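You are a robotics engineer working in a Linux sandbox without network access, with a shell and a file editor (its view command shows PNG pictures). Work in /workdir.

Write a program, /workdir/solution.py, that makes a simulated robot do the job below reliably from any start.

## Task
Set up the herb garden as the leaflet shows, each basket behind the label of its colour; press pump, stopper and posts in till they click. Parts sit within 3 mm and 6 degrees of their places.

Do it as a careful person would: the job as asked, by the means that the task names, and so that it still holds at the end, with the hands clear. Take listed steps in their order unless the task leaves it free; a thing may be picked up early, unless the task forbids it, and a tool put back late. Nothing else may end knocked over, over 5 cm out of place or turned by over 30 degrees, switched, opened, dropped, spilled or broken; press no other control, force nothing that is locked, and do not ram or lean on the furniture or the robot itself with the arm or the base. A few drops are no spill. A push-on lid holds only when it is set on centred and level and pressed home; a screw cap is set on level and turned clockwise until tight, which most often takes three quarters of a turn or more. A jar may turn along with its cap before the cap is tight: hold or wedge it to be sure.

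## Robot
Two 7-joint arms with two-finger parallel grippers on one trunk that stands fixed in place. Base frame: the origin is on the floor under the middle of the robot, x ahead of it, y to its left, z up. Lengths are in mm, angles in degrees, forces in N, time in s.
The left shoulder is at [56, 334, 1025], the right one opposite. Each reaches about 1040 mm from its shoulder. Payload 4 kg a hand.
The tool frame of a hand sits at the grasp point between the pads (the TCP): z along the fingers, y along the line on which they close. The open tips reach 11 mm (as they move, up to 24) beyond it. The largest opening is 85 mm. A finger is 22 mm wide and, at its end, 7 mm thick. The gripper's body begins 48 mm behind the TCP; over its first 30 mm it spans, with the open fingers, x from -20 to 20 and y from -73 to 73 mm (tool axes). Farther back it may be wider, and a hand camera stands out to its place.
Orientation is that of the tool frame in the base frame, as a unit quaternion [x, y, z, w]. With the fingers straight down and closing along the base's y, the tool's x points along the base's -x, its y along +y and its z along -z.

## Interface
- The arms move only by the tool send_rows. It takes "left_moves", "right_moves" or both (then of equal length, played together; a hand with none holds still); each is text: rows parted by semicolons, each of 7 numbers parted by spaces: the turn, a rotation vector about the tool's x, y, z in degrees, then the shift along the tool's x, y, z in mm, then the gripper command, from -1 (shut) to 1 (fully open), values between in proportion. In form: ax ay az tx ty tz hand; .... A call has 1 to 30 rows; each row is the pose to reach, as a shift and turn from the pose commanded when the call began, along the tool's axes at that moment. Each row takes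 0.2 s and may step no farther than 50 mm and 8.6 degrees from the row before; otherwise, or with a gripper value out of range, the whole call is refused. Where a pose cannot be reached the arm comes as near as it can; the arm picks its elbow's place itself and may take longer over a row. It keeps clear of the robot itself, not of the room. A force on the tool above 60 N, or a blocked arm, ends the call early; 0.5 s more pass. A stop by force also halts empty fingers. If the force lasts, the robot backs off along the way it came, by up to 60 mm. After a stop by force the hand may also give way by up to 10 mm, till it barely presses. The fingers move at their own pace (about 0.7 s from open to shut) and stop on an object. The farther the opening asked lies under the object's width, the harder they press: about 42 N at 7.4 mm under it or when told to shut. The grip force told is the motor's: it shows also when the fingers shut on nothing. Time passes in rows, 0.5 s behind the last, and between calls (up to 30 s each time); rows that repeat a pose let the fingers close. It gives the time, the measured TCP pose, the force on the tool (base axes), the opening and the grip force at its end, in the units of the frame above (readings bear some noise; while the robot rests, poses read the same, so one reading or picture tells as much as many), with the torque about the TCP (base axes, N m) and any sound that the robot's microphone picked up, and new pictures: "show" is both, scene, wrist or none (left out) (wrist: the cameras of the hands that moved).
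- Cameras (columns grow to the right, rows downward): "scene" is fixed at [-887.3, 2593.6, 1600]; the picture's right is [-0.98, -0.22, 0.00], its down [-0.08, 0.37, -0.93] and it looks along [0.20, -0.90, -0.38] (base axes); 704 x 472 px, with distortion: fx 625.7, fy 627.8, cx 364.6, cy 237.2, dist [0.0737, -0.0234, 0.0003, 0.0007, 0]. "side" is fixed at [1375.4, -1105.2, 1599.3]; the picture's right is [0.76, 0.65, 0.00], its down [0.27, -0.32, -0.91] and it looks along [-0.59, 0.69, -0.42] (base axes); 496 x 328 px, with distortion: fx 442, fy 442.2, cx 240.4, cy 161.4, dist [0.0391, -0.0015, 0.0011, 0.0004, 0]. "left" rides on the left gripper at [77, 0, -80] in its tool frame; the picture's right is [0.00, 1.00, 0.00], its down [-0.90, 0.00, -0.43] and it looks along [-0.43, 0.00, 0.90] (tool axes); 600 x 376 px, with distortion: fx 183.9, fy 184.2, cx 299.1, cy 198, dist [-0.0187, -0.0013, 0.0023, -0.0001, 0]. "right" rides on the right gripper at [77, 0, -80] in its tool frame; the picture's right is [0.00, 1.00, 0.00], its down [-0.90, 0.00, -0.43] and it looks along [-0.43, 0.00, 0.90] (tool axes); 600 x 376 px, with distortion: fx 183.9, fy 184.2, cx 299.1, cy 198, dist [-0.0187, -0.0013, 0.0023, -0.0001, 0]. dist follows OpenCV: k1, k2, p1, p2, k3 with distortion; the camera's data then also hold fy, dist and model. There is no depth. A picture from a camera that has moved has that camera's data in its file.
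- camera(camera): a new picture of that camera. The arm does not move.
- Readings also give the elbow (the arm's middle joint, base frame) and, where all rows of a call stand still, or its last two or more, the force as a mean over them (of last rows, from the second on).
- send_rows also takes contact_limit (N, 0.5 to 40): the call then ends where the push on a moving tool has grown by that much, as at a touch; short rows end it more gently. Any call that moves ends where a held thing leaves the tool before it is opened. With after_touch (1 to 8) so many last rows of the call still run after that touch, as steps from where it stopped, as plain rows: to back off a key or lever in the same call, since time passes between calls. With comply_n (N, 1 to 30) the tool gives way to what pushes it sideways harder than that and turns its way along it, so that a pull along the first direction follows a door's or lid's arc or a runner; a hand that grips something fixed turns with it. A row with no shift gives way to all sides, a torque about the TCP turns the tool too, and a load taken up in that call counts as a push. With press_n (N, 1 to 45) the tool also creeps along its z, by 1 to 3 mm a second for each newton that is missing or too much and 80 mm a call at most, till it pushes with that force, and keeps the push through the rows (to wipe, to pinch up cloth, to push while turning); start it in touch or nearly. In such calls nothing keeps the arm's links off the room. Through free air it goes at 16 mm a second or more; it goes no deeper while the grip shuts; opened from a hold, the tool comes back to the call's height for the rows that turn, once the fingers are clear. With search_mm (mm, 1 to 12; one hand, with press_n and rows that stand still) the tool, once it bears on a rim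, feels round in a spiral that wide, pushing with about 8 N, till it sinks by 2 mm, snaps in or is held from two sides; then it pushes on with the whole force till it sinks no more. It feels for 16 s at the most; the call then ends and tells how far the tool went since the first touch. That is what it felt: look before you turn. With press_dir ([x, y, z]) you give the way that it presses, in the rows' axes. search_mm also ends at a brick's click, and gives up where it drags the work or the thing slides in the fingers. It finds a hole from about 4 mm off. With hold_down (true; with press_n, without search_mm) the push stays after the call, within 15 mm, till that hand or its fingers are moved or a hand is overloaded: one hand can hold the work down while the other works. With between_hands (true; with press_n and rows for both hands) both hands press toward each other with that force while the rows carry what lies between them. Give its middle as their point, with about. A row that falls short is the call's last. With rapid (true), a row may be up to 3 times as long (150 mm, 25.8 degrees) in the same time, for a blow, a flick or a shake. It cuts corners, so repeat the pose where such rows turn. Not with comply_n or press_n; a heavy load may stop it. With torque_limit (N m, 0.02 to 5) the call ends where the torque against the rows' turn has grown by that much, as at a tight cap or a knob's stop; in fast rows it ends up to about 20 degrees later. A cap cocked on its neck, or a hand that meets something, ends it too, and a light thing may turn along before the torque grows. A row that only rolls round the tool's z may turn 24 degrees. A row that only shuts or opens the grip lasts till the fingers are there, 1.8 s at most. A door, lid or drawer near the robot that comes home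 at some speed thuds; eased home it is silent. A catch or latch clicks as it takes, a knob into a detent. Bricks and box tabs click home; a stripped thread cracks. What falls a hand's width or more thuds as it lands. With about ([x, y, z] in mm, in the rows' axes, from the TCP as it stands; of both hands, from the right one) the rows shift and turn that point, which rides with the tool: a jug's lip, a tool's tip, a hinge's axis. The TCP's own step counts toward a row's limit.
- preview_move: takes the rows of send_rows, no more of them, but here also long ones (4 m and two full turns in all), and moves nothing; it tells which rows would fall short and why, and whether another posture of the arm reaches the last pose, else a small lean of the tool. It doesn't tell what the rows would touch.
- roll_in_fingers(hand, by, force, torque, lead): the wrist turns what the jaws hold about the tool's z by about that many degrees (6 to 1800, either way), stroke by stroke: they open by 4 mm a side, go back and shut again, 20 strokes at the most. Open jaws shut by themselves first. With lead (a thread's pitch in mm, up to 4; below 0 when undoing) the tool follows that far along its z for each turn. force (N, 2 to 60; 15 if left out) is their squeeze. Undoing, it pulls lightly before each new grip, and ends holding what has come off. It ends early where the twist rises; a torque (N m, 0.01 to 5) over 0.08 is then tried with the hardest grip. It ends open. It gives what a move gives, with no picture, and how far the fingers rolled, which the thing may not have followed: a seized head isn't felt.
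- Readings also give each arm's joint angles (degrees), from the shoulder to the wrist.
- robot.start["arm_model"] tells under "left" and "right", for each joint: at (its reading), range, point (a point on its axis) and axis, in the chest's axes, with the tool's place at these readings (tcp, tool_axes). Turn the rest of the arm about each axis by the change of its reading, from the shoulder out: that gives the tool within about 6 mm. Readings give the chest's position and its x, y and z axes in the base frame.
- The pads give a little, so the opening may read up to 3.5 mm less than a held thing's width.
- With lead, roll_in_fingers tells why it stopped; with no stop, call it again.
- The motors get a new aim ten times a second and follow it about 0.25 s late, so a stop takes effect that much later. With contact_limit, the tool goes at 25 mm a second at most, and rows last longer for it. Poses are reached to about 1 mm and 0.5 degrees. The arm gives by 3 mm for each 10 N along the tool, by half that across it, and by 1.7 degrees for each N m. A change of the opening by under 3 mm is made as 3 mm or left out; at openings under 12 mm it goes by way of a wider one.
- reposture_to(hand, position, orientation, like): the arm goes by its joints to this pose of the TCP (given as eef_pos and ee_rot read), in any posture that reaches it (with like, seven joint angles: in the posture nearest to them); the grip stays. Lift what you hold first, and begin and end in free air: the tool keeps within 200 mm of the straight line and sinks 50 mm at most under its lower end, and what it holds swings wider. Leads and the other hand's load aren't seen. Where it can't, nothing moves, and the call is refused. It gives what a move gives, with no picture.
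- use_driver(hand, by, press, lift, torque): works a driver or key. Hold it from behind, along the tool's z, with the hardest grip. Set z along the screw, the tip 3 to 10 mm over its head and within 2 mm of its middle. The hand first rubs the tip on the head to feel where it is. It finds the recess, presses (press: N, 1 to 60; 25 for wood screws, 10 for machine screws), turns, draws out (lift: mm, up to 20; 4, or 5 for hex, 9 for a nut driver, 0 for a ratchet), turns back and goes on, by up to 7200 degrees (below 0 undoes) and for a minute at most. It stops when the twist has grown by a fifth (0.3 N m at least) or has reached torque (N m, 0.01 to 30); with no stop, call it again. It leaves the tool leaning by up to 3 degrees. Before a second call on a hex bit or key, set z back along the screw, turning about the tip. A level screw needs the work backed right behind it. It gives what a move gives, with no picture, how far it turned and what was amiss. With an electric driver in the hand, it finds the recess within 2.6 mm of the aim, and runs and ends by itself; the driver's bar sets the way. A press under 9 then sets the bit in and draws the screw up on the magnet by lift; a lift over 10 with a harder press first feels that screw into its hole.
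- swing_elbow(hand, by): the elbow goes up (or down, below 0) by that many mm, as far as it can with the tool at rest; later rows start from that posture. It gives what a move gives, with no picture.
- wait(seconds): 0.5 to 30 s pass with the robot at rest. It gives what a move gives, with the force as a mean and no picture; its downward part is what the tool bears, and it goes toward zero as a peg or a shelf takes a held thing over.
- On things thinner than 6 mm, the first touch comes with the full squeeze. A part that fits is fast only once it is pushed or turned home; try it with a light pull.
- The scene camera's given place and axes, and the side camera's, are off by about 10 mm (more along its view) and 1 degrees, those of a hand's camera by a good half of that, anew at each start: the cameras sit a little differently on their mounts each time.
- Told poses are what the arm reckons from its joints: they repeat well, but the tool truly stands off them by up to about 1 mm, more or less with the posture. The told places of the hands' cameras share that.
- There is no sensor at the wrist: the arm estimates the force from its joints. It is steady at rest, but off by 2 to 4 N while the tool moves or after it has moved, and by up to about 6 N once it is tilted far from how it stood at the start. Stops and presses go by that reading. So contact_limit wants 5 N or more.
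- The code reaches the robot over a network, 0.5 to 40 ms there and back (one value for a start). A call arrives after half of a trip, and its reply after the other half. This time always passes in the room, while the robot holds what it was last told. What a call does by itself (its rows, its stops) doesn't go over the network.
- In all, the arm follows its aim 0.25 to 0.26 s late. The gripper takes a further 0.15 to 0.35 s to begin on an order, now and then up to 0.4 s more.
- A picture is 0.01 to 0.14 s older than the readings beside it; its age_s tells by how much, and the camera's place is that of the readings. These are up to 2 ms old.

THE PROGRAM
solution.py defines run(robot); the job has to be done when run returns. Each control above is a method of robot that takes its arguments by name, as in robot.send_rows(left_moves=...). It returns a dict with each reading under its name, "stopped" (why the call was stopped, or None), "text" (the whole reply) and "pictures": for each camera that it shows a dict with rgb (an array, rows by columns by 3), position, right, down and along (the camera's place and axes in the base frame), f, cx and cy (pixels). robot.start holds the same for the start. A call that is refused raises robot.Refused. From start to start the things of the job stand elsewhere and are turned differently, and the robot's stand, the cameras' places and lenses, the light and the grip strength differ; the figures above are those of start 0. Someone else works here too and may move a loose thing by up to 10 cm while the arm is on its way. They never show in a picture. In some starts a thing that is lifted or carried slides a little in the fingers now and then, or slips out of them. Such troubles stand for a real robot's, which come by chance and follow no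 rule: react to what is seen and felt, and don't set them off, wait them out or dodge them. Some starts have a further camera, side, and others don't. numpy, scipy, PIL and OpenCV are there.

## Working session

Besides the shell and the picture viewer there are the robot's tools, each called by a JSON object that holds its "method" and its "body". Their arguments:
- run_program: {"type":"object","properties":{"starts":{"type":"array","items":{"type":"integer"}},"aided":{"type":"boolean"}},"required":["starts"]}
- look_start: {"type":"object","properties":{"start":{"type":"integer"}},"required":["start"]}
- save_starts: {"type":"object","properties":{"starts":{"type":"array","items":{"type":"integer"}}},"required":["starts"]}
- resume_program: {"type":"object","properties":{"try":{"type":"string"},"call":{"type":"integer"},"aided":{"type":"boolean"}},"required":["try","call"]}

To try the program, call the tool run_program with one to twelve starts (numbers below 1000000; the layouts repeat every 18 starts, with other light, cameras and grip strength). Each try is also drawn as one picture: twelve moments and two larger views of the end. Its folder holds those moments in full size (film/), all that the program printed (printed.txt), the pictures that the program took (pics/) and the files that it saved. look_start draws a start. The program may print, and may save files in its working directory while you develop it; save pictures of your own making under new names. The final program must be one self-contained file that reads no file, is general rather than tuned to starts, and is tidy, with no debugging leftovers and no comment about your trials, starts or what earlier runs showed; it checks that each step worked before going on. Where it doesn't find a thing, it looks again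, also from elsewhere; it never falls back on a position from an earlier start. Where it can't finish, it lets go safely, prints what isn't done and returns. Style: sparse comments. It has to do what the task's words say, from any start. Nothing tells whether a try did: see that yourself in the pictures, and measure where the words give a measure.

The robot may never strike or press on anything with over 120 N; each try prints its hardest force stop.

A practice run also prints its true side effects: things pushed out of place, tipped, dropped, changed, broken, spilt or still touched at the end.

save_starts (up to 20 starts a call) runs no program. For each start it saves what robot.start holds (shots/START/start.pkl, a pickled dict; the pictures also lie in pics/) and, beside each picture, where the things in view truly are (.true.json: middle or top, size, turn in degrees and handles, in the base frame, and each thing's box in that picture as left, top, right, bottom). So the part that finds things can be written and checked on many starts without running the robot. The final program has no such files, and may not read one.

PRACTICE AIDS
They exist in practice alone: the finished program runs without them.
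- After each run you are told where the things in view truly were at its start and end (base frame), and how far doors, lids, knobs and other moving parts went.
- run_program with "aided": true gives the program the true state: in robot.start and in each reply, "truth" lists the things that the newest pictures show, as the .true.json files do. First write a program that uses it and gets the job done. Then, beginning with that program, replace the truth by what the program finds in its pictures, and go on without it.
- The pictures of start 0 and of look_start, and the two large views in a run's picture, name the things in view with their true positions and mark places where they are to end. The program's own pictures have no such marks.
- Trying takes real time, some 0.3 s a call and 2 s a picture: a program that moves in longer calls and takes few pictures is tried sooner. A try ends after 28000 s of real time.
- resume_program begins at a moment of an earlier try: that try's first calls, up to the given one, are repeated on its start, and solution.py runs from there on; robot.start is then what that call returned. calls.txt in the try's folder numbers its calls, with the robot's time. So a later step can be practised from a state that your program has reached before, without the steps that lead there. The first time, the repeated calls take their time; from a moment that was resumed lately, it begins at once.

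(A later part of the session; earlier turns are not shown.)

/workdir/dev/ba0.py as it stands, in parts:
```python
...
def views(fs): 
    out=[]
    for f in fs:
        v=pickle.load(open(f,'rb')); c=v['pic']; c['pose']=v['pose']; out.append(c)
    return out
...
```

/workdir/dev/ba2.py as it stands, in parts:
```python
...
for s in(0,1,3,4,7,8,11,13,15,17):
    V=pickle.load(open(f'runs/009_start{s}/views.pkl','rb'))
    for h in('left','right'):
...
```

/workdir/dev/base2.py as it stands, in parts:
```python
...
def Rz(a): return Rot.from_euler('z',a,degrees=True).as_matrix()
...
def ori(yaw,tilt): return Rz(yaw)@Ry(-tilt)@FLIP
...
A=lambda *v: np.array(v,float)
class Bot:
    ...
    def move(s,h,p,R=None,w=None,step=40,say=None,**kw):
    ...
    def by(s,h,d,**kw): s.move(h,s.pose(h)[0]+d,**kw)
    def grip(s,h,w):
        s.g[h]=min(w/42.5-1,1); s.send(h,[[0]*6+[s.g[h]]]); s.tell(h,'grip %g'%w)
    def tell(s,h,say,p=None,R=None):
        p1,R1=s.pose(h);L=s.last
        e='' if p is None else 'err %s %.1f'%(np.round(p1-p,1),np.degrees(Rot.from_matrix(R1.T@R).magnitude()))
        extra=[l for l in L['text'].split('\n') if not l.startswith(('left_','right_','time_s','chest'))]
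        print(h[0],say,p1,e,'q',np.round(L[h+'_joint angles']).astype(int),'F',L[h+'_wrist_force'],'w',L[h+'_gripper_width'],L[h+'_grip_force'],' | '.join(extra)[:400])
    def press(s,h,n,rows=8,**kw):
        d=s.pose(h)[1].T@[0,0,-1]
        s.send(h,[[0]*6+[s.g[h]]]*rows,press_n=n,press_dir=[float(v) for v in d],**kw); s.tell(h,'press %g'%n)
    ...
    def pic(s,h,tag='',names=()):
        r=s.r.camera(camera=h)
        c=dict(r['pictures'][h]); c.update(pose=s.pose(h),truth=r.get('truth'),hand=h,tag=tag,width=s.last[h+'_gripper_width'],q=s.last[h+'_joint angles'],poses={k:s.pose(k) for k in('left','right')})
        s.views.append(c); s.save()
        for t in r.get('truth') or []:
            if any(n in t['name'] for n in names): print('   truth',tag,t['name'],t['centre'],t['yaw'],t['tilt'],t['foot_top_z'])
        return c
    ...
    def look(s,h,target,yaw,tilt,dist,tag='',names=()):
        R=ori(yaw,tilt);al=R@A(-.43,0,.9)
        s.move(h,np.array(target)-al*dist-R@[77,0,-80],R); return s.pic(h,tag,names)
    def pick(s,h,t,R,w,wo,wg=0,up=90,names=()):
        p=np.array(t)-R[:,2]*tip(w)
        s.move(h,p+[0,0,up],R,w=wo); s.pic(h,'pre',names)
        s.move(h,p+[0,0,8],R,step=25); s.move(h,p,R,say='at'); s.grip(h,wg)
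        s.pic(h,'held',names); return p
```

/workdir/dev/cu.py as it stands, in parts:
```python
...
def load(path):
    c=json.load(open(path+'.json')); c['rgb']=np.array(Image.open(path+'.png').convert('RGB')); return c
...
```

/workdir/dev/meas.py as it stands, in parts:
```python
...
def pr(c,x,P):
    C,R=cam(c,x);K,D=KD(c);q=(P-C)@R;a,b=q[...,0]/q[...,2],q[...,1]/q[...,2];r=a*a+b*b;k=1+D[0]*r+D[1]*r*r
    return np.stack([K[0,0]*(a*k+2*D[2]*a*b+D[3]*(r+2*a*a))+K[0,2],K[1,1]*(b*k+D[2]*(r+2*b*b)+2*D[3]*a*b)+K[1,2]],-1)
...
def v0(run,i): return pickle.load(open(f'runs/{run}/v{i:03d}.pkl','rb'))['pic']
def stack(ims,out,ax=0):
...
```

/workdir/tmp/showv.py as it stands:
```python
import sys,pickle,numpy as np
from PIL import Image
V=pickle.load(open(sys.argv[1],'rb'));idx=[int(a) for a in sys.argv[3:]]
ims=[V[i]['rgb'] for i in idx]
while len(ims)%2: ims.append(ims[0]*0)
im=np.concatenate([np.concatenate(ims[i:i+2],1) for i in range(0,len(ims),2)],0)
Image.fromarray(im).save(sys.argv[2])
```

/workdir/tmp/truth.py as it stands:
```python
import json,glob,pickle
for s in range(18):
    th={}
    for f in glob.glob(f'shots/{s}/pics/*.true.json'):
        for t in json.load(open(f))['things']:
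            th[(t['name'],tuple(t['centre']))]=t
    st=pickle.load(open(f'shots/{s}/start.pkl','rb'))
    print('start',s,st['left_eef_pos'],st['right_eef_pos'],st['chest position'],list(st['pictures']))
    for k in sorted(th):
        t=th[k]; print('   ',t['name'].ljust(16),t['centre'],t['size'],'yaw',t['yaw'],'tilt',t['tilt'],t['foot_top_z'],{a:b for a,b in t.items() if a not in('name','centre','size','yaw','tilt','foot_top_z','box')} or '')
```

View /workdir/tmp/a.png

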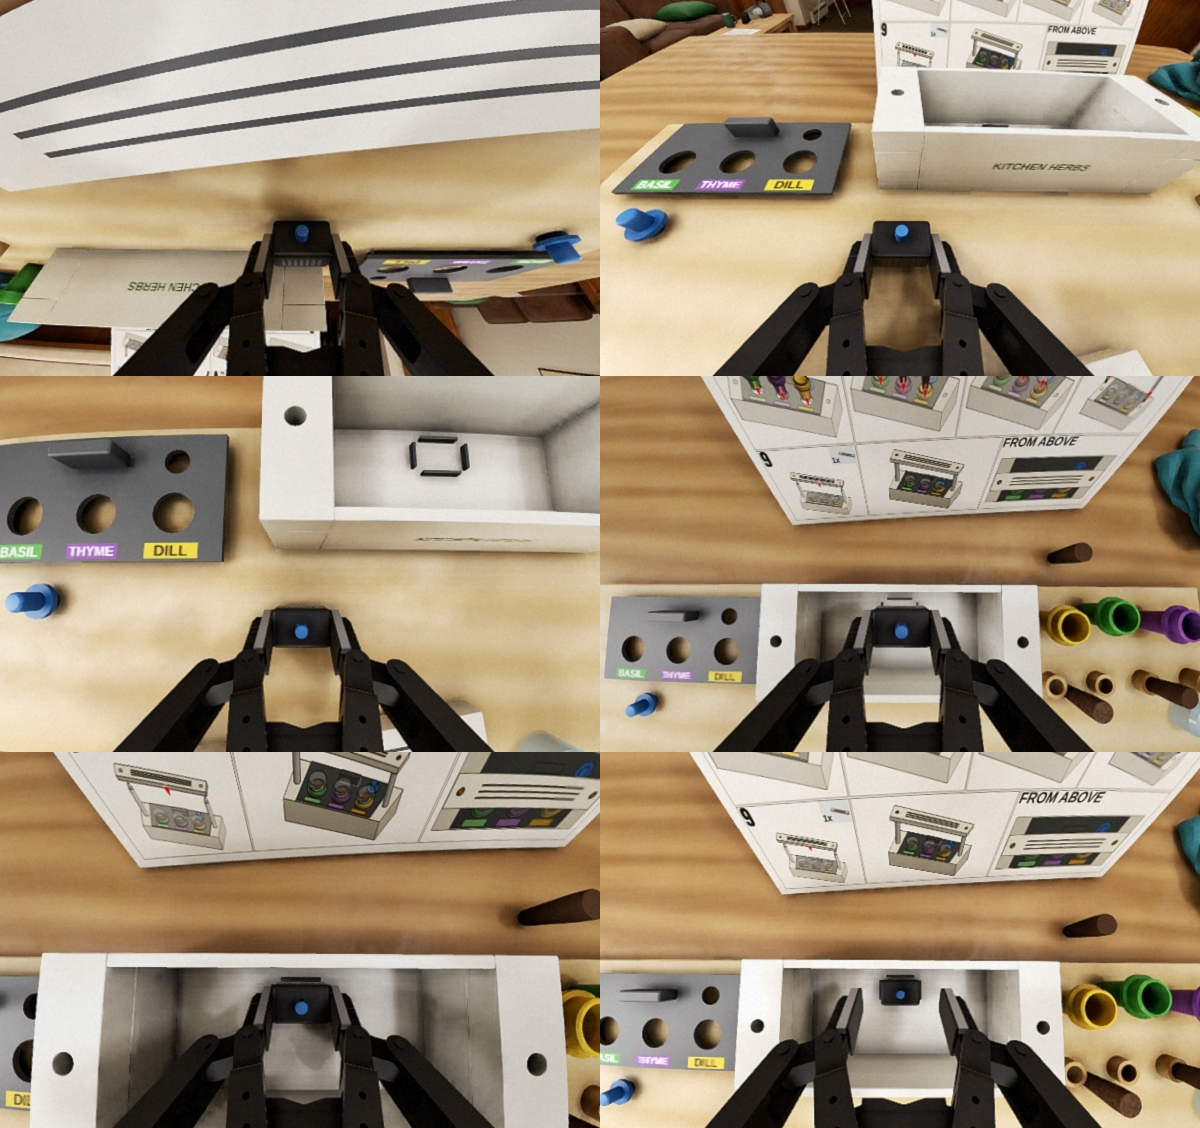

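```bash
cd /workdir; python tmp/truth.py | grep pump; python - <<'E'
import sys;sys.path.insert(0,'dev')
from meas import *
ims=[v0('003_start0',i)['rgb'] for i in(1,2,3,4)]
stack([stack(ims[:2],None,1),stack(ims[2:],None,1)],'tmp/a.png')
E
```

```text
    water pump       [639.0, 253.0, 745.0] [40.0, 26.0, 36.0] yaw 113.0 tilt 90 [732.0, 758.0] 
    water pump       [665.0, 278.0, 745.0] [40.0, 26.0, 36.0] yaw 94.0 tilt 90 [732.0, 758.0] 
    water pump       [643.0, 441.0, 745.0] [40.0, 26.0, 36.0] yaw -147.0 tilt 90 [732.0, 758.0] 
    water pump       [631.0, 377.0, 745.0] [40.0, 26.0, 36.0] yaw -80.0 tilt 90 [732.0, 758.0] 
    water pump       [659.0, 257.0, 745.0] [40.0, 26.0, 36.0] yaw 3.0 tilt 90 [732.0, 758.0] 
    water pump       [531.0, 83.0, 745.0] [40.0, 26.0, 36.0] yaw -140.0 tilt 90 [732.0, 758.0] 
    water pump       [573.0, -81.0, 745.0] [40.0, 26.0, 36.0] yaw -17.0 tilt 90 [732.0, 758.0] 
    water pump       [640.0, 280.0, 750.0] [40.0, 26.0, 36.0] yaw -90.0 tilt 0 [732.0, 768.0] 
    water pump       [670.0, 92.0, 745.0] [40.0, 26.0, 36.0] yaw 65.0 tilt 90 [732.0, 758.0] 
    water pump       [612.0, 135.0, 745.0] [40.0, 26.0, 36.0] yaw -80.0 tilt 90 [732.0, 758.0] 
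    water pump       [648.0, 324.0, 745.0] [40.0, 26.0, 36.0] yaw 175.0 tilt 90 [732.0, 758.0] 
    water pump       [632.0, 304.0, 745.0] [40.0, 26.0, 36.0] yaw -139.0 tilt 90 [732.0, 758.0] 
    water pump       [577.0, -108.0, 745.0] [40.0, 26.0, 36.0] yaw 15.0 tilt 90 [732.0, 758.0] 
    water pump       [634.0, 367.0, 745.0] [40.0, 26.0, 36.0] yaw -85.0 tilt 90 [732.0, 758.0] 
    water pump       [566.0, 171.0, 745.0] [40.0, 26.0, 36.0] yaw -90.0 tilt 90 [732.0, 758.0] 
    water pump       [581.0, -73.0, 745.0] [40.0, 26.0, 36.0] yaw 130.0 tilt 90 [732.0, 758.0] 
    water pump       [539.0, 145.0, 745.0] [40.0, 26.0, 36.0] yaw -5.0 tilt 90 [732.0, 758.0] 
    water pump       [598.0, 238.0, 745.0] [40.0, 26.0, 36.0] yaw 133.0 tilt 90 [732.0, 758.0] 
```

View /workdir/tmp/a.png

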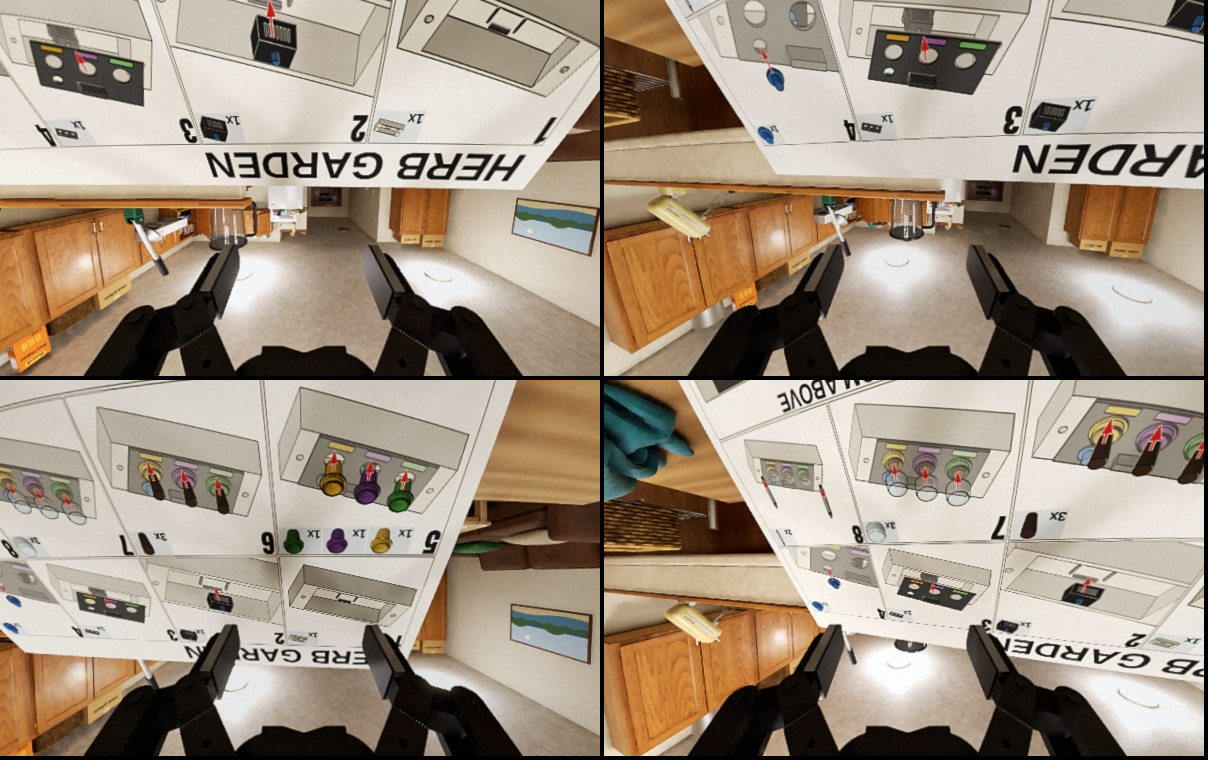

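```bash
cd /workdir; python - <<'E'
import sys;sys.path.insert(0,'dev')
from meas import *
rows=[]
for s in(0,1,3,4,7,8,11,13,15,17):
    V=pickle.load(open(f'runs/009_start{s}/views.pkl','rb'))
    t=[t for v in V for t in v['truth'] if t['name']=='water pump'][0];ims=[]
    for i in(0,1,2,3,4,5,7,10,11,12):
        c=V[i];u=pr(c,CAL[s,c['hand']],np.array(t['centre']))
        im=cv2.getRectSubPix(c['rgb'],(40,40),tuple(u));im=cv2.resize(im,None,fx=3,fy=3,interpolation=cv2.INTER_CUBIC);ims.append((255*(im/255)**.6).astype(np.uint8))
    cv2.putText(ims[0],f"{s} {t['yaw']}",(2,12),0,.45,(255,0,0));rows.append(stack(ims,None,1))
stack(rows,'tmp/a.png')
E
```

```text
(no output)
```

View /workdir/tmp/a.png

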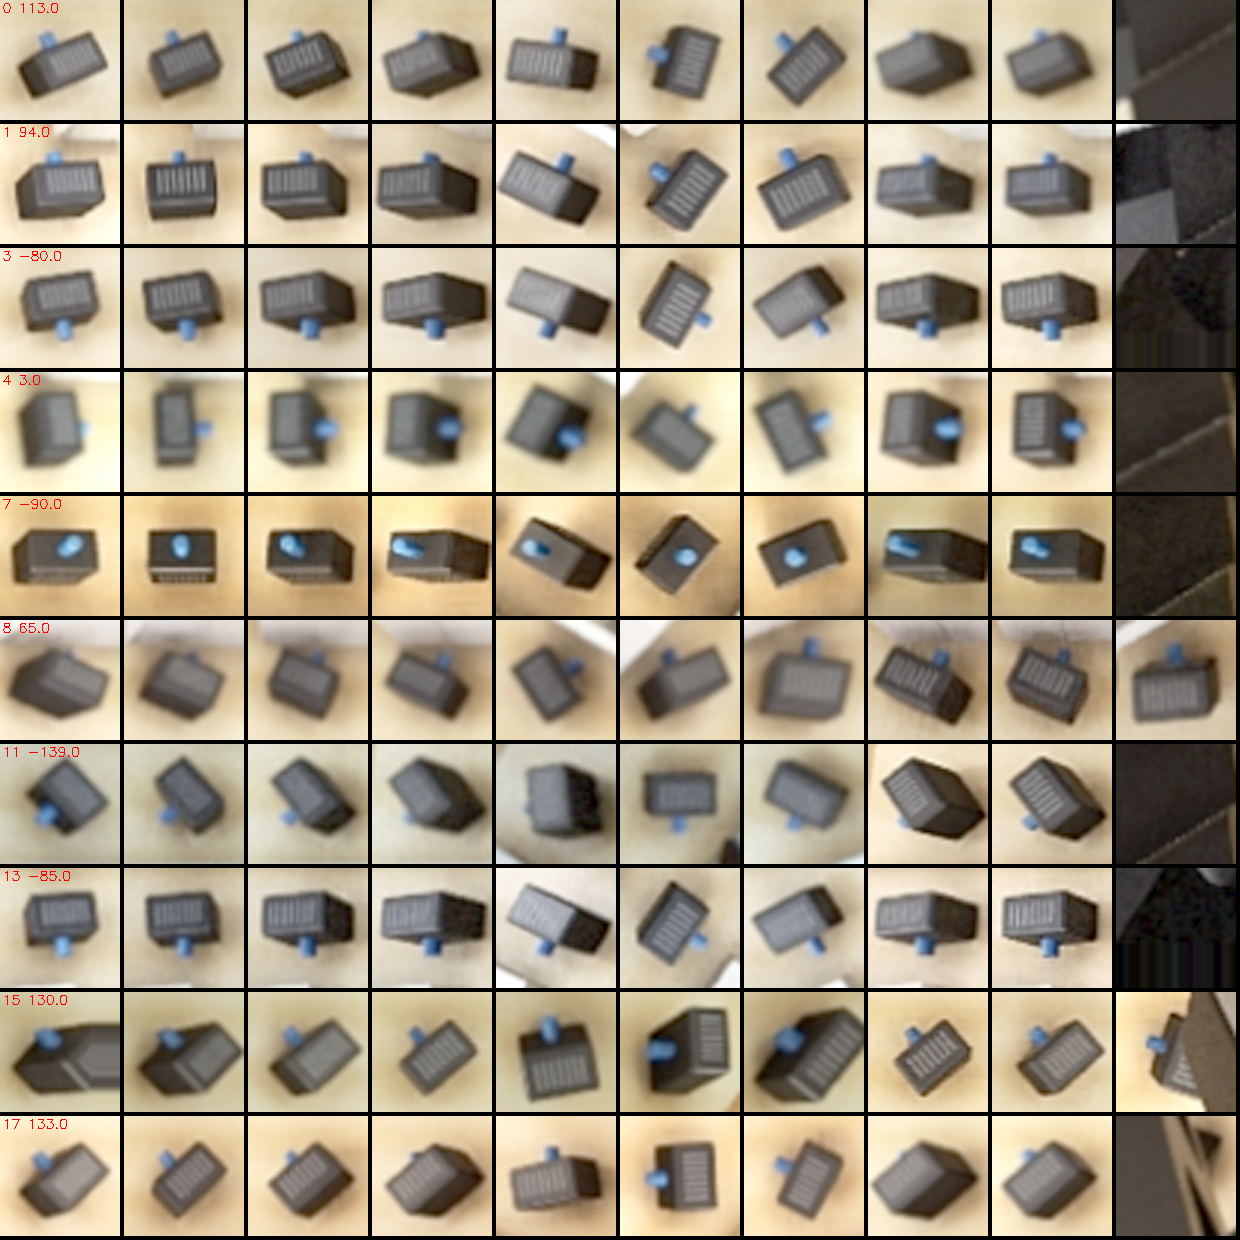

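```bash
cd /workdir; tail -3 runs/011_start0/calls.txt; python - <<'E'
import re
s=open('/workdir/dev/base2.py').read()
s=s.replace("l.startswith(('left_','right_','time_s','chest'))","l.startswith(('left_','right_','time_s','chest','left joints','right joints'))")
s=s.replace("' | '.join(extra)[:400]","' | '.join(extra)[:260]")
open('/workdir/dev/base2.py','w').write(s)
E
cat > dev/e3.py <<'E'
def run(robot):
    b=Bot(robot); h='left'; N=['deck']
    b.tell(h,'start'); b.by(h,[0,0,60],say='up')
    R=ori(0,30); D=A(740,415,732)
    p=b.pick(h,D+A(30+6,0,18.5),R,50,66,names=N); c=R.T@(D-p)
    b.by(h,[0,0,130],say='lift'); b.pic(h,'lift',N)
    b.move(h,A(640,200,960)-R@c,R)
    b.look('right',[640,200,960],70,112,230,'under',N); b.tell('right','')
    b.look('right',[640,96,960],90,115,130,'edge',N); b.tell('right','')
    b.move('right',[450,-300,1000],ori(0,30));b.move('right',[450,-500,1050],ori(0,15))
    p=A(754,135,790)-R@c
    b.move(h,p+[0,0,50],R,say='over'); b.pic(h,'over',N)
    b.move(h,p+[0,0,12],R,say='near'); b.pic(h,'near',N)
    b.move(h,p+[0,0,-6],R,contact_limit=6,say='touch'); b.pic(h,'touch',N)
    b.press(h,8); b.pic(h,'press',N)
    b.grip(h,66); b.by(h,[0,0,100],say='off'); b.pic(h,'done',N+['tank'])
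    N=['stopper']; S=A(656,460,732)
    p=b.pick(h,S+A(6,0,16.5),R,14,34,names=N); c=R.T@(S-p)
    b.by(h,[0,0,150],say='lift'); b.pic(h,'lift',N)
    b.move(h,A(640,100,960)-R@c,R)
    b.look('right',[640,100,968],90,115,125,'edge',N); b.tell('right','')
    b.move('right',[450,-300,1000],ori(0,30));b.move('right',[450,-500,1050],ori(0,15))
    p=A(784,71,795)-R@c
    b.move(h,p+[0,0,50],R,say='over'); b.pic(h,'over',N)
    b.move(h,p+[0,0,12],R,say='near'); b.pic(h,'near',N)
    b.move(h,p+[0,0,-6],R,contact_limit=6,say='touch'); b.pic(h,'touch',N)
    for n in(8,15,25,35,45):
        b.press(h,n); b.pic(h,'press',N)
        if 'heard' in b.last['text']: break
    print({k:v for k,v in b.last.items() if not k.startswith(('left','right','text'))})
    b.grip(h,34); b.by(h,[0,0,100],say='off'); b.by(h,[0,0,0],say='off'); b.pic(h,'done',N)
    b.move(h,[450,550,1050],ori(0,15))
E
cat dev/base2.py dev/e3.py > solution.py
```

```text
62 87.7 s send_rows
63 89.2 s send_rows
64 89.3 s camera
```

{"method": "resume_program", "body": {"try": "runs/011_start0", "call": 64, "aided": true}}

```text
start 0: the program ran to its end; ended at 170 s after 57 calls; force stops 0; side effects: none; picture: runs/012_start0/film.png
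truly, at the start (base frame, mm): grow deck middle [740.0, 415.0, 746.0], turned -90.0 degrees; basil basket middle [775.0, -112.0, 756.0], turned 5.0 degrees; peat plug middle [675.0, -82.0, 755.0], turned -13.0 degrees; clear dome middle [531.0, 56.0, 747.0], turned -124.0 degrees; thyme basket middle [765.0, -197.0, 756.0], turned -90.0 degrees; peat plug middle [850.0, -84.0, 743.0], turned -42.0 degrees; clear dome middle [640.0, -253.0, 747.0], turned -7.0 degrees; dill basket middle [765.0, -53.0, 756.0], turned -90.0 degrees; peat plug middle [685.0, -190.0, 755.0], turned -90.0 degrees; clear dome middle [639.0, -321.0, 735.0], turned 75.0 degrees; light bar middle [537.0, 251.0, 740.0], turned -81.0 degrees; water pump middle [639.0, 253.0, 745.0], turned 113.0 degrees; filler stopper middle [656.0, 460.0, 743.0], turned 152.0 degrees; lamp post middle [760.0, -263.0, 801.0], turned -90.0 degrees; lamp post middle [685.0, -263.0, 801.0], turned -90.0 degrees; garden board middle [670.0, 135.0, 735.0], turned -90.0 degrees
truly, at the end (base frame, mm): grow deck middle [755.0, 135.0, 804.0], turned -90.0 degrees; basil basket middle [775.0, -112.0, 756.0], turned 5.0 degrees; peat plug middle [675.0, -82.0, 755.0], turned -13.0 degrees; clear dome middle [531.0, 56.0, 747.0], turned -124.0 degrees; thyme basket middle [765.0, -197.0, 756.0], turned -90.0 degrees; peat plug middle [850.0, -84.0, 743.0], turned -42.0 degrees; clear dome middle [640.0, -253.0, 747.0], turned -7.0 degrees; dill basket middle [765.0, -53.0, 756.0], turned -90.0 degrees; peat plug middle [685.0, -190.0, 755.0], turned -90.0 degrees; clear dome middle [639.0, -321.0, 735.0], turned 75.0 degrees; light bar middle [537.0, 251.0, 740.0], turned -81.0 degrees; water pump middle [777.0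, 135.0, 756.0], turned 90.0 degrees; filler stopper middle [784.0, 71.0, 807.0], turned 151.0 degrees; lamp post middle [760.0, -263.0, 801.0], turned -90.0 degrees; lamp post middle [685.0, -263.0, 801.0], turned -90.0 degrees
entre': [775.0, -112.0, 756.0], 'size': [45.0, 45.0, 49.0], 'yaw': 5.0, 'tilt': 0, 'foot_top_z': [732.0, 781.0]}, {'name': 'peat plug', 'centre': [675.0, -82.0, 755.0], 'size': [24.0, 24.0, 47.0], 'yaw': -13.0, 'tilt': 0, 'foot_top_z': [732.0, 779.0]}, {'name': 'clear dome', 'centre': [531.0, 56.0, 747.0], 'size': [45.0, 45.0, 30.0], 'yaw': -124.0, 'tilt': 0, 'foot_top_z': [732.0, 762.0]}, {'name': 'thyme basket', 'centre': [765.0, -197.0, 756.0], 'size': [45.0, 45.0, 49.0], 'yaw': -90.0, 'tilt': 0, 'foot_top_z': [732.0, 781.0]}, {'name': 'peat plug', 'centre': [850.0, -84.0, 743.0], 'size': [24.0, 24.0, 47.0], 'yaw': -42.0, 'tilt': 0, 'foot_top_z': [720.0, 767.0]}, {'name': 'clear dome', 'centre': [640.0, -253.0, 747.0], 'size': [45.0, 45.0, 30.0], 'yaw': -7.0, 'tilt': 0, 'foot_top_z': [732.0, 762.0]}, {'name': 'dill basket', 'centre': [765.0, -53.0, 756.0], 'size': [45.0, 45.0, 49.0], 'yaw': -90.0, 'tilt': 0, 'foot_top_z': [732.0, 781.0]}, {'name': 'peat plug', 'centre': [685.0, -190.0, 755.0], 'size': [24.0, 24.0, 47.0], 'yaw': -90.0, 'tilt': 0, 'foot_top_z': [732.0, 779.0]}, {'name': 'clear dome', 'centre': [639.0, -321.0, 735.0], 'size': [45.0, 45.0, 30.0], 'yaw': 75.0, 'tilt': 0, 'foot_top_z': [720.0, 750.0]}, {'name': 'light bar', 'centre': [537.0, 251.0, 740.0], 'size': [270.0, 44.0, 16.0], 'yaw': -81.0, 'tilt': 0, 'foot_top_z': [732.0, 748.0]}, {'name': 'water pump', 'centre': [777.0, 135.0, 756.0], 'size': [40.0, 26.0, 36.0], 'yaw': 90.0, 'tilt': 0, 'foot_top_z': [738.0, 774.0]}, {'name': 'filler stopper', 'centre': [785.0, 71.0, 807.0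], 'size': [28.0, 28.0, 23.0], 'yaw': 151.0, 'tilt': 1, 'foot_top_z': [795.0, 818.0]}, {'name': 'lamp post', 'centre': [760.0, -263.0, 801.0], 'size': [15.0, 15.0, 138.0], 'yaw': -90.0, 'tilt': 0, 'foot_top_z': [732.0, 870.0]}, {'name': 'lamp post', 'centre': [685.0, -263.0, 801.0], 'size': [15.0, 15.0, 138.0], 'yaw': -90.0, 'tilt': 0, 'foot_top_z': [732.0, 870.0]}, {'name': 'garden tank', 'centre': [754.0, 135.0, 764.0], 'size': [272.0, 110.0, 65.0], 'yaw': -90.0, 'tilt': 0, 'foot_top_z': [732.0, 797.0]}], 'pictures': {}}
l grip 34 [778.4  70.8 832.4]  q [ 54  76  82  68 -82  57  15] F [0.2, -0.6, 0.2] w 34.0 0.1 
l off [780.3  71.  911.4] err [  1.9   0.2 -21. ] 1.1 q [ 52  71  85  61 -76  66  10] F [-1.9, -2.1, 0.4] w 34.0 0.0 
l off [780.3  70.9 911.1] err [ 0.  -0.1 -0.3] 0.1 q [ 52  71  85  61 -76  66  10] F [-2.0, -2.0, 0.4] w 34.0 0.0 
   truth done filler stopper [784.0, 71.0, 807.0] 151.0 0 [795.0, 818.0]
```

```bash
cd /workdir; cut -c1-260 runs/012_start0/printed.txt | head -40; python tmp/showv.py runs/012_start0/views.pkl tmp/a.png 2 3 4 5 9 12 13 15
```

```text
l start [772.2 135.  834.3]  q [ 50  73  78  74 -83  56  25] F [-0.7, -2.1, 0.6] w 56.0 0.0 taken
l up [772.1 135.6 894.4] err [-0.1  0.6  0.1] 0.1 q [ 50  69  82  71 -78  61  22] F [-1.1, -1.9, -0.5] w 56.0 0.0 
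   truth pre grow deck [740.0, 415.0, 746.0] -90.0 0 [732.0, 761.0]
l at [766.1 415.1 768.5] err [0.4 0.1 0.1] 0.2 q [ 24  73  69  84 -99  56  67] F [-0.4, -1.5, 0.4] w 65.6 0.0 
l grip 0 [765.9 415.  768.4]  q [ 23  73  68  84 -99  57  67] F [-1.6, -1.0, 0.3] w 50.0 41.2 
   truth held grow deck [740.0, 415.0, 747.0] -90.0 0 [732.0, 761.0]
l lift [765.9 414.7 898.6] err [ 0.  -0.3  0.2] 0.0 q [ 25  63  76  80 -86  65  57] F [-0.6, -1.7, -2.0] w 50.0 41.4 
   truth lift grow deck [740.0, 415.0, 877.0] -90.0 0 [862.0, 891.0]
   truth under grow deck [641.0, 200.0, 974.0] -90.0 0 [959.0, 989.0]
r  [597.1  82.  932.6]  q [-16  97 -57  93  87 -55  12] F [-1.4, -1.4, 0.8] w 85.2 0.1 
   truth edge grow deck [641.0, 199.0, 974.0] -90.0 0 [959.0, 989.0]
r  [640.2  71.4 925.2]  q [ -6  94 -42  60 105 -79 -32] F [-2.6, -1.6, 0.7] w 85.2 0.1 
l over [779.4 135.2 875.3] err [-0.3  0.2 -1.1] 0.3 q [ 50  71  82  70 -80  61  22] F [-2.0, -2.3, -1.1] w 50.0 40.9 
   truth over grow deck [753.0, 135.0, 853.0] -90.0 0 [839.0, 868.0]
l near [779.4 135.9 838.8] err [-0.3  0.9  0.4] 0.3 q [ 50  73  79  72 -82  57  24] F [-0.6, -2.7, 0.5] w 50.0 41.6 
   truth near grow deck [754.0, 135.0, 817.0] -90.0 0 [802.0, 832.0]
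l touch [780.3 134.9 826.3] err [ 0.6 -0.1  5.9] 0.3 q [ 50  74  79  73 -84  56  25] F [-0.7, -2.1, 1.0] w 50.0 40.8 stopped in row 3 (left hand): the force on the tool changed by as much as was asked; the commanded pose now lies on the row's line, as far alon
   truth touch grow deck [755.0, 134.0, 805.0] -90.0 0 [790.0, 819.0]
l press 8 [780.7 134.9 826.2]  q [ 50  74  78  73 -84  56  26] F [-4.6, -0.4, 5.4] w 50.0 41.2 
   truth press grow deck [755.0, 134.0, 804.0] -90.0 0 [790.0, 819.0]
l grip 66 [780.5 135.  826.1]  q [ 50  74  78  73 -84  56  26] F [-1.3, -1.3, 0.2] w 66.0 0.0 
l off [780.7 134.3 921. ] err [ 0.2 -0.7 -5.1] 0.5 q [ 49  68  83  68 -77  64  20] F [-0.9, -1.1, -0.2] w 66.0 0.2 
   truth done grow deck [755.0, 134.0, 804.0] -90.0 0 [790.0, 819.0]
   truth done garden tank [754.0, 135.0, 764.0] -90.0 0 [732.0, 797.0]
   truth pre filler stopper [656.0, 460.0, 743.0] 152.0 0 [732.0, 755.0]
l at [650.4 459.9 769.5] err [ 0.4 -0.1  0.2] 0.3 q [  23   68   69  106 -106   62   92] F [-0.8, -2.1, -0.1] w 34.0 0.0 
l grip 0 [650.3 459.8 769.5]  q [  23   68   69  107 -106   61   91] F [-0.5, -1.4, 1.1] w 14.4 41.8 
   truth held filler stopper [656.0, 460.0, 744.0] 151.0 0 [732.0, 755.0]
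l lift [650.  459.5 919.5] err [-0.3 -0.3  0. ] 0.2 q [ 27  54  81 101 -85  66  76] F [-0.3, -0.8, -0.2] w 14.4 41.9 
   truth lift filler stopper [656.0, 459.0, 894.0] 151.0 0 [882.0, 905.0]
   truth edge filler stopper [638.0, 100.0, 972.0] 151.0 0 [960.0, 983.0]
r  [639.3  80.5 933.4]  q [  -9  126 -118   60   14   53  107] F [-1.6, -1.2, -0.9] w 85.2 0.2 
l over [777.8  70.7 882.6] err [-0.2 -0.3  0.3] 0.2 q [ 53  73  85  64 -79  64  12] F [-0.3, -1.6, -0.3] w 14.4 41.9 
   truth over filler stopper [784.0, 70.0, 857.0] 151.0 0 [845.0, 868.0]
l near [777.7  71.6 844. ] err [-0.3  0.6 -0.3] 0.1 q [ 53  76  82  66 -81  60  14] F [-1.5, -1.9, 0.2] w 14.4 41.3 
   truth near filler stopper [784.0, 71.0, 818.0] 151.0 0 [806.0, 830.0]
l touch [778.7  71.  833.9] err [0.7 0.  7.6] 0.1 q [ 53  77  83  66 -82  60  14] F [-0.5, -1.0, -0.1] w 14.4 41.9 stopped in row 2 (left hand): the force on the tool changed by as much as was asked; the commanded pose now lies on the row's line, as far along 
   truth touch filler stopper [785.0, 71.0, 808.0] 151.0 0 [796.0, 819.0]
l press 8 [778.7  70.8 833.7]  q [ 53  77  82  66 -82  59  14] F [-3.3, -0.4, 7.7] w 14.4 41.8 
   truth press filler stopper [785.0, 71.0, 808.0] 151.0 0 [796.0, 819.0]
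```

View /workdir/tmp/a.png

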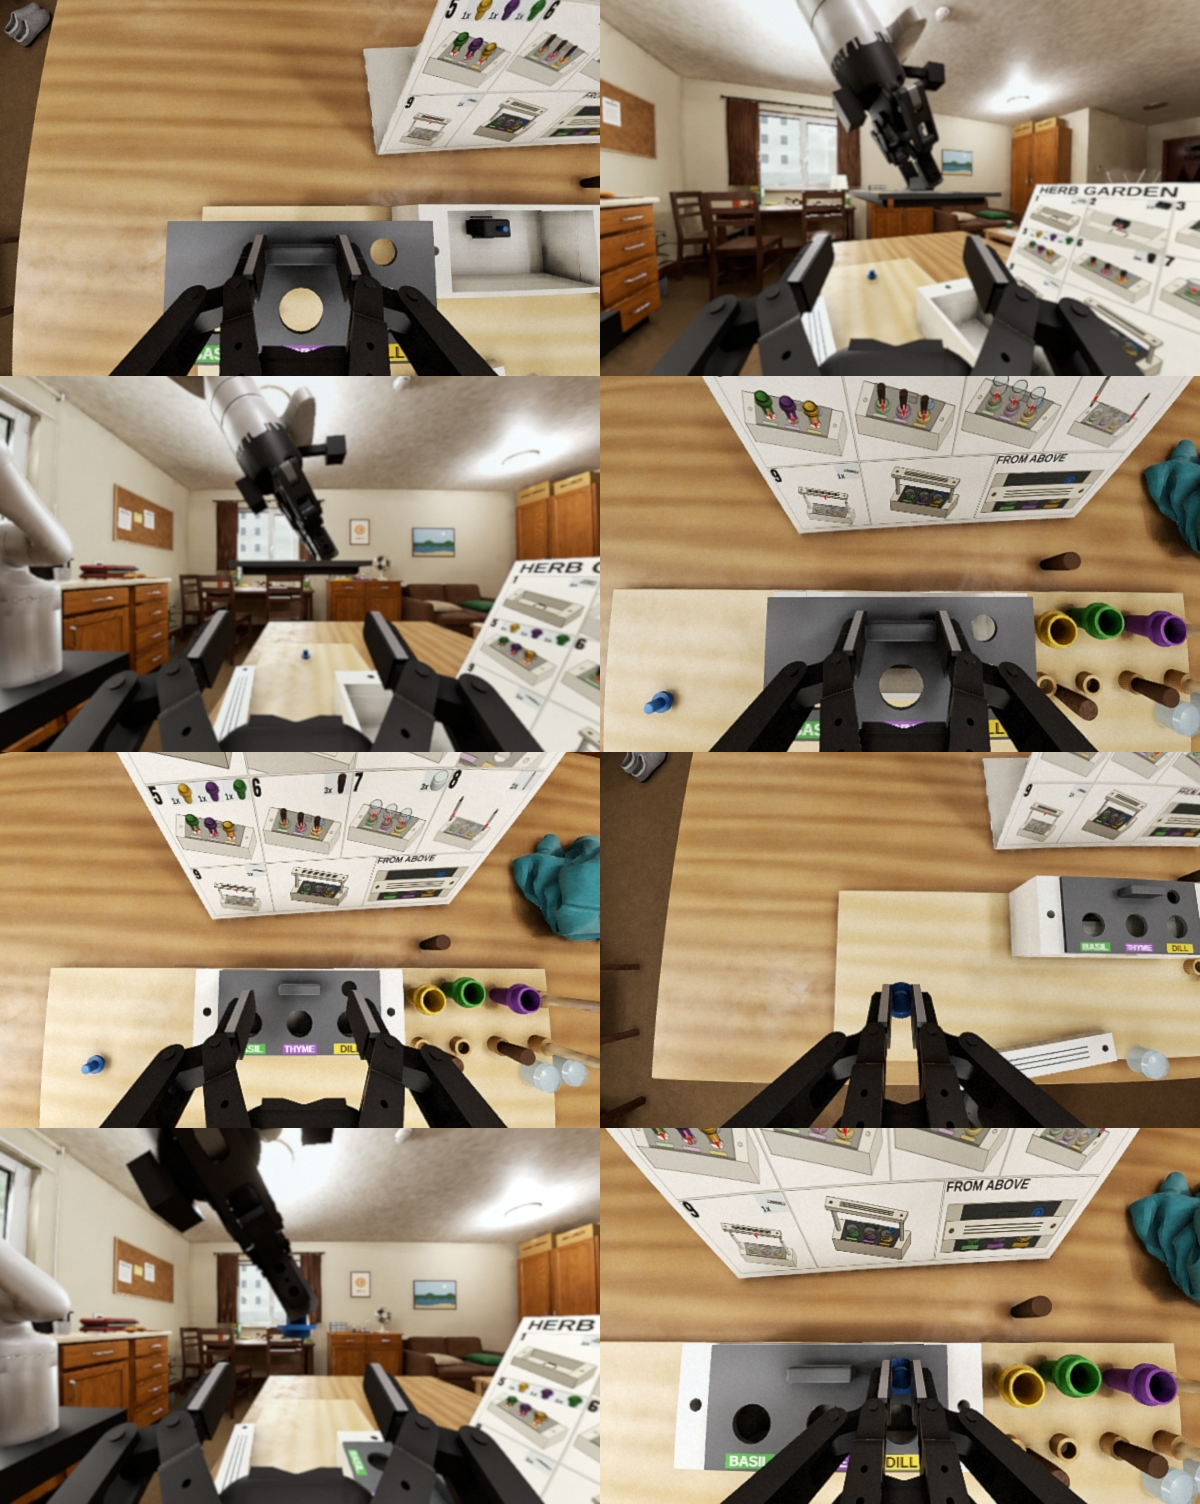

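```bash
cd /workdir; cut -c1-200 runs/012_start0/printed.txt | sed -n 41,48p; tail -1 runs/012_start0/calls.txt; cat > dev/e4.py <<'E'
def run(robot):
    b=Bot(robot); h='right'
    print([k for k in b.last])
    def put(N,p,R,wo,press=0):
        b.move(h,p+[0,0,60],R,say='over'); b.pic(h,'over',N)
        b.move(h,p+[0,0,8],R,say='near',step=20); b.pic(h,'near',N)
        b.move(h,p+[0,0,-3],R,contact_limit=5,say='touch'); b.pic(h,'touch',N)
        for n in press or ():
            b.press(h,n); b.pic(h,'press',N)
            if 'heard' in b.last['text']: print({k:v for k,v in b.last.items() if 'sound' in k or 'heard' in k}); break
        b.grip(h,wo); b.by(h,[0,0,70],say='off'); b.move(h,p+[0,0,130],R); b.pic(h,'done',N)
    for N,S,G,yaw in((['basil'],A(775,-112,732),A(740.5,199,801-34),30),(['thyme'],A(765,-197,732),A(740.5,135,801-34),30),(['dill'],A(765,-53,732),A(740.5,71,801-34),20)):
        R=ori(0,38); b.move(h,[650,-150,960],R)
        p=b.pick(h,S+A(7,0,47),R,36,50,wg=30,names=N); c=R.T@(S-p)
        b.by(h,[0,0,150],say='lift'); R=ori(yaw,38)
        put(N,G-R@c,R,50)
    N=['plug'];S=A(675,-82,732);R=ori(0,38); b.move(h,[650,-100,960],R)
    p=b.pick(h,S+A(7,0,44),R,23,40,wg=21,names=N); c=R.T@(S-p)
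    b.by(h,[0,0,150],say='lift'); R=ori(30,38)
    put(N,A(740.5,199,772)-R@c,R,36)
    N=['dome'];S=A(531,56,732);R=ori(30,38); b.move(h,[531,56,960],R)
    p=b.pick(h,S+Rz(30)@A(7,0,10),R,45,62,wg=43,names=N); c=R.T@(S-p)
    b.by(h,[0,0,150],say='lift')
    put(N,A(740.5,199,805)-R@c,R,56)
E
cat dev/base2.py dev/e4.py > solution.py
```

```text
l press 15 [778.8  70.8 833.6]  q [ 53  77  82  66 -82  59  14] F [-5.8, 0.4, 14.8] w 14.4 41.7 
   truth press filler stopper [785.0, 71.0, 808.0] 151.0 0 [796.0, 819.0]
l press 25 [778.5  70.8 832.4]  q [ 54  77  82  67 -83  58  15] F [-10.4, 2.3, 24.7] w 14.4 41.9 heard: snap
   truth press filler stopper [785.0, 71.0, 807.0] 151.0 1 [795.0, 818.0]
{'stopped': None, 'time_s': 161.0, 'chest position': [-0.7, 0.0, 1024.9], 'chest axes': [[1.0, 0.0, 0.0009], [0.0, 1.0, 0.0], [-0.0009, 0.0, 1.0]], 'heard': 'snap', 'truth': [{'name': 'grow deck', 'ce
l grip 34 [778.4  70.8 832.4]  q [ 54  76  82  68 -82  57  15] F [0.2, -0.6, 0.2] w 34.0 0.1 
l off [780.3  71.  911.4] err [  1.9   0.2 -21. ] 1.1 q [ 52  71  85  61 -76  66  10] F [-1.9, -2.1, 0.4] w 34.0 0.0 
l off [780.3  70.9 911.1] err [ 0.  -0.1 -0.3] 0.1 q [ 52  71  85  61 -76  66  10] F [-2.0, -2.0, 0.4] w 34.0 0.0 
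121 169.7 s send_rows
```

{"method": "resume_program", "body": {"try": "runs/012_start0", "call": 121, "aided": true}}

```text
start 0: the program ran to its end; ended at 268 s after 90 calls; force stops 0; side effects: none; picture: runs/013_start0/film.png
truly, at the start (base frame, mm): grow deck middle [740.0, 415.0, 746.0], turned -90.0 degrees; basil basket middle [775.0, -112.0, 756.0], turned 5.0 degrees; peat plug middle [675.0, -82.0, 755.0], turned -13.0 degrees; clear dome middle [531.0, 56.0, 747.0], turned -124.0 degrees; thyme basket middle [765.0, -197.0, 756.0], turned -90.0 degrees; peat plug middle [850.0, -84.0, 743.0], turned -42.0 degrees; clear dome middle [640.0, -253.0, 747.0], turned -7.0 degrees; dill basket middle [765.0, -53.0, 756.0], turned -90.0 degrees; peat plug middle [685.0, -190.0, 755.0], turned -90.0 degrees; clear dome middle [639.0, -321.0, 735.0], turned 75.0 degrees; light bar middle [537.0, 251.0, 740.0], turned -81.0 degrees; water pump middle [639.0, 253.0, 745.0], turned 113.0 degrees; filler stopper middle [656.0, 460.0, 743.0], turned 152.0 degrees; lamp post middle [760.0, -263.0, 801.0], turned -90.0 degrees; lamp post middle [685.0, -263.0, 801.0], turned -90.0 degrees; garden board middle [670.0, 135.0, 735.0], turned -90.0 degrees
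truly, at the end (base frame, mm): grow deck middle [755.0, 134.0, 804.0], turned -90.0 degrees; basil basket middle [741.0, 198.0, 789.0], turned 35.0 degrees; peat plug middle [741.0, 198.0, 792.0], turned 22.0 degrees; clear dome middle [741.0, 199.0, 819.0], turned -124.0 degrees; thyme basket middle [742.0, 134.0, 789.0], turned -60.0 degrees; peat plug middle [850.0, -84.0, 743.0], turned -42.0 degrees; clear dome middle [640.0, -253.0, 747.0], turned -7.0 degrees; dill basket middle [740.0, 71.0, 789.0], turned -70.0 degrees; peat plug middle [685.0, -190.0, 755.0], turned -90.0 degrees; clear dome middle [639.0, -321.0, 735.0], turned 75.0 degrees; light bar middle [537.0, 251.0, 740.0], turned -81.0 degrees; water pump middle [777.0, 135.0, 756.0], turned 90.0 degrees; filler stopper middle [784.0, 70.0, 807.0], turned 151.0 degrees; lamp post middle [760.0, -263.0, 801.0], turned -90.0 degrees; lamp post middle [685.0, -263.0, 801.0], turned -90.0 degrees; garden tank middle [754.0, 135.0, 764.0], turned -90.0 degrees
 0.3, 0.4] w 36.0 0.1 
r off [733.9 195.2 908.9] err [-0.1 -0.3 -0.6] 0.0 q [ 29  64 -36  46  54  44 -35] F [-1.4, -1.7, -1.4] w 36.0 0.0 
   truth done peat plug [741.0, 197.0, 792.0] 22.0 0 [769.0, 816.0]
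   truth done peat plug [850.0, -84.0, 743.0] -42.0 0 [720.0, 767.0]
   truth done peat plug [685.0, -190.0, 755.0] -90.0 0 [732.0, 779.0]
   truth pre clear dome [531.0, 56.0, 747.0] -124.0 0 [732.0, 762.0]
   truth pre clear dome [640.0, -253.0, 747.0] -7.0 0 [732.0, 762.0]
   truth pre clear dome [639.0, -321.0, 735.0] 75.0 0 [720.0, 750.0]
r at [526.3  52.  759.4] err [ 0.7 -0.9  0.5] 0.2 q [  25   53  -27  112  132   32 -132] F [0.4, -1.0, -0.5] w 62.0 0.1 
r grip 43 [526.1  52.6 759.1]  q [  26   53  -26  112  131   32 -132] F [1.4, -0.1, 0.8] w 44.0 4.0 
   truth held clear dome [532.0, 55.0, 747.0] -124.0 1 [731.0, 763.0]
   truth held clear dome [640.0, -253.0, 747.0] -7.0 0 [732.0, 762.0]
   truth held clear dome [639.0, -321.0, 735.0] 75.0 0 [720.0, 750.0]
r lift [526.5  51.9 909. ] err [ 0.4 -0.7 -0.1] 0.0 q [ 30  32 -20 108  80  19 -87] F [1.2, 1.1, -0.5] w 44.0 3.2 
r over [734.3 196.1 892.7] err [-0.8  0.2  0.8] 0.1 q [ 28  65 -38  46  57  44 -37] F [0.4, 1.4, -0.6] w 44.0 3.7 
   truth over clear dome [740.0, 199.0, 881.0] -124.0 2 [865.0, 897.0]
   truth over clear dome [640.0, -253.0, 747.0] -7.0 0 [732.0, 762.0]
   truth over clear dome [639.0, -321.0, 735.0] 75.0 0 [720.0, 750.0]
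r near [734.6 196.3 839.5] err [-0.5  0.4 -0.4] 0.1 q [ 29  68 -34  48  59  38 -41] F [0.2, 0.1, -1.3] w 44.0 3.3 
   truth near clear dome [740.0, 199.0, 827.0] -124.0 2 [812.0, 843.0]
   truth near clear dome [640.0, -253.0, 747.0] -7.0 0 [732.0, 762.0]
   truth near clear dome [639.0, -321.0, 735.0] 75.0 0 [720.0, 750.0]
r touch [735.8 196.1 830.8] err [0.7 0.2 1.9] 0.4 q [ 29  69 -34  49  59  37 -42] F [0.7, 0.3, 1.7] w 44.8 6.8 
   truth touch clear dome [742.0, 198.0, 819.0] -124.0 0 [804.0, 834.0]
   truth touch clear dome [640.0, -253.0, 747.0] -7.0 0 [732.0, 762.0]
   truth touch clear dome [639.0, -321.0, 735.0] 75.0 0 [720.0, 750.0]
r grip 56 [735.5 196.  828.7]  q [ 29  69 -34  48  59  38 -41] F [-1.3, -0.3, -1.5] w 56.4 0.1 
r off [735.6 195.7 899.5] err [ 0.1 -0.3  0.8] 0.3 q [ 28  65 -39  45  57  45 -36] F [1.5, -1.2, -0.8] w 56.4 0.1 
   truth done clear dome [741.0, 199.0, 819.0] -124.0 0 [804.0, 834.0]
   truth done clear dome [640.0, -253.0, 747.0] -7.0 0 [732.0, 762.0]
   truth done clear dome [639.0, -321.0, 735.0] 75.0 0 [720.0, 750.0]
```

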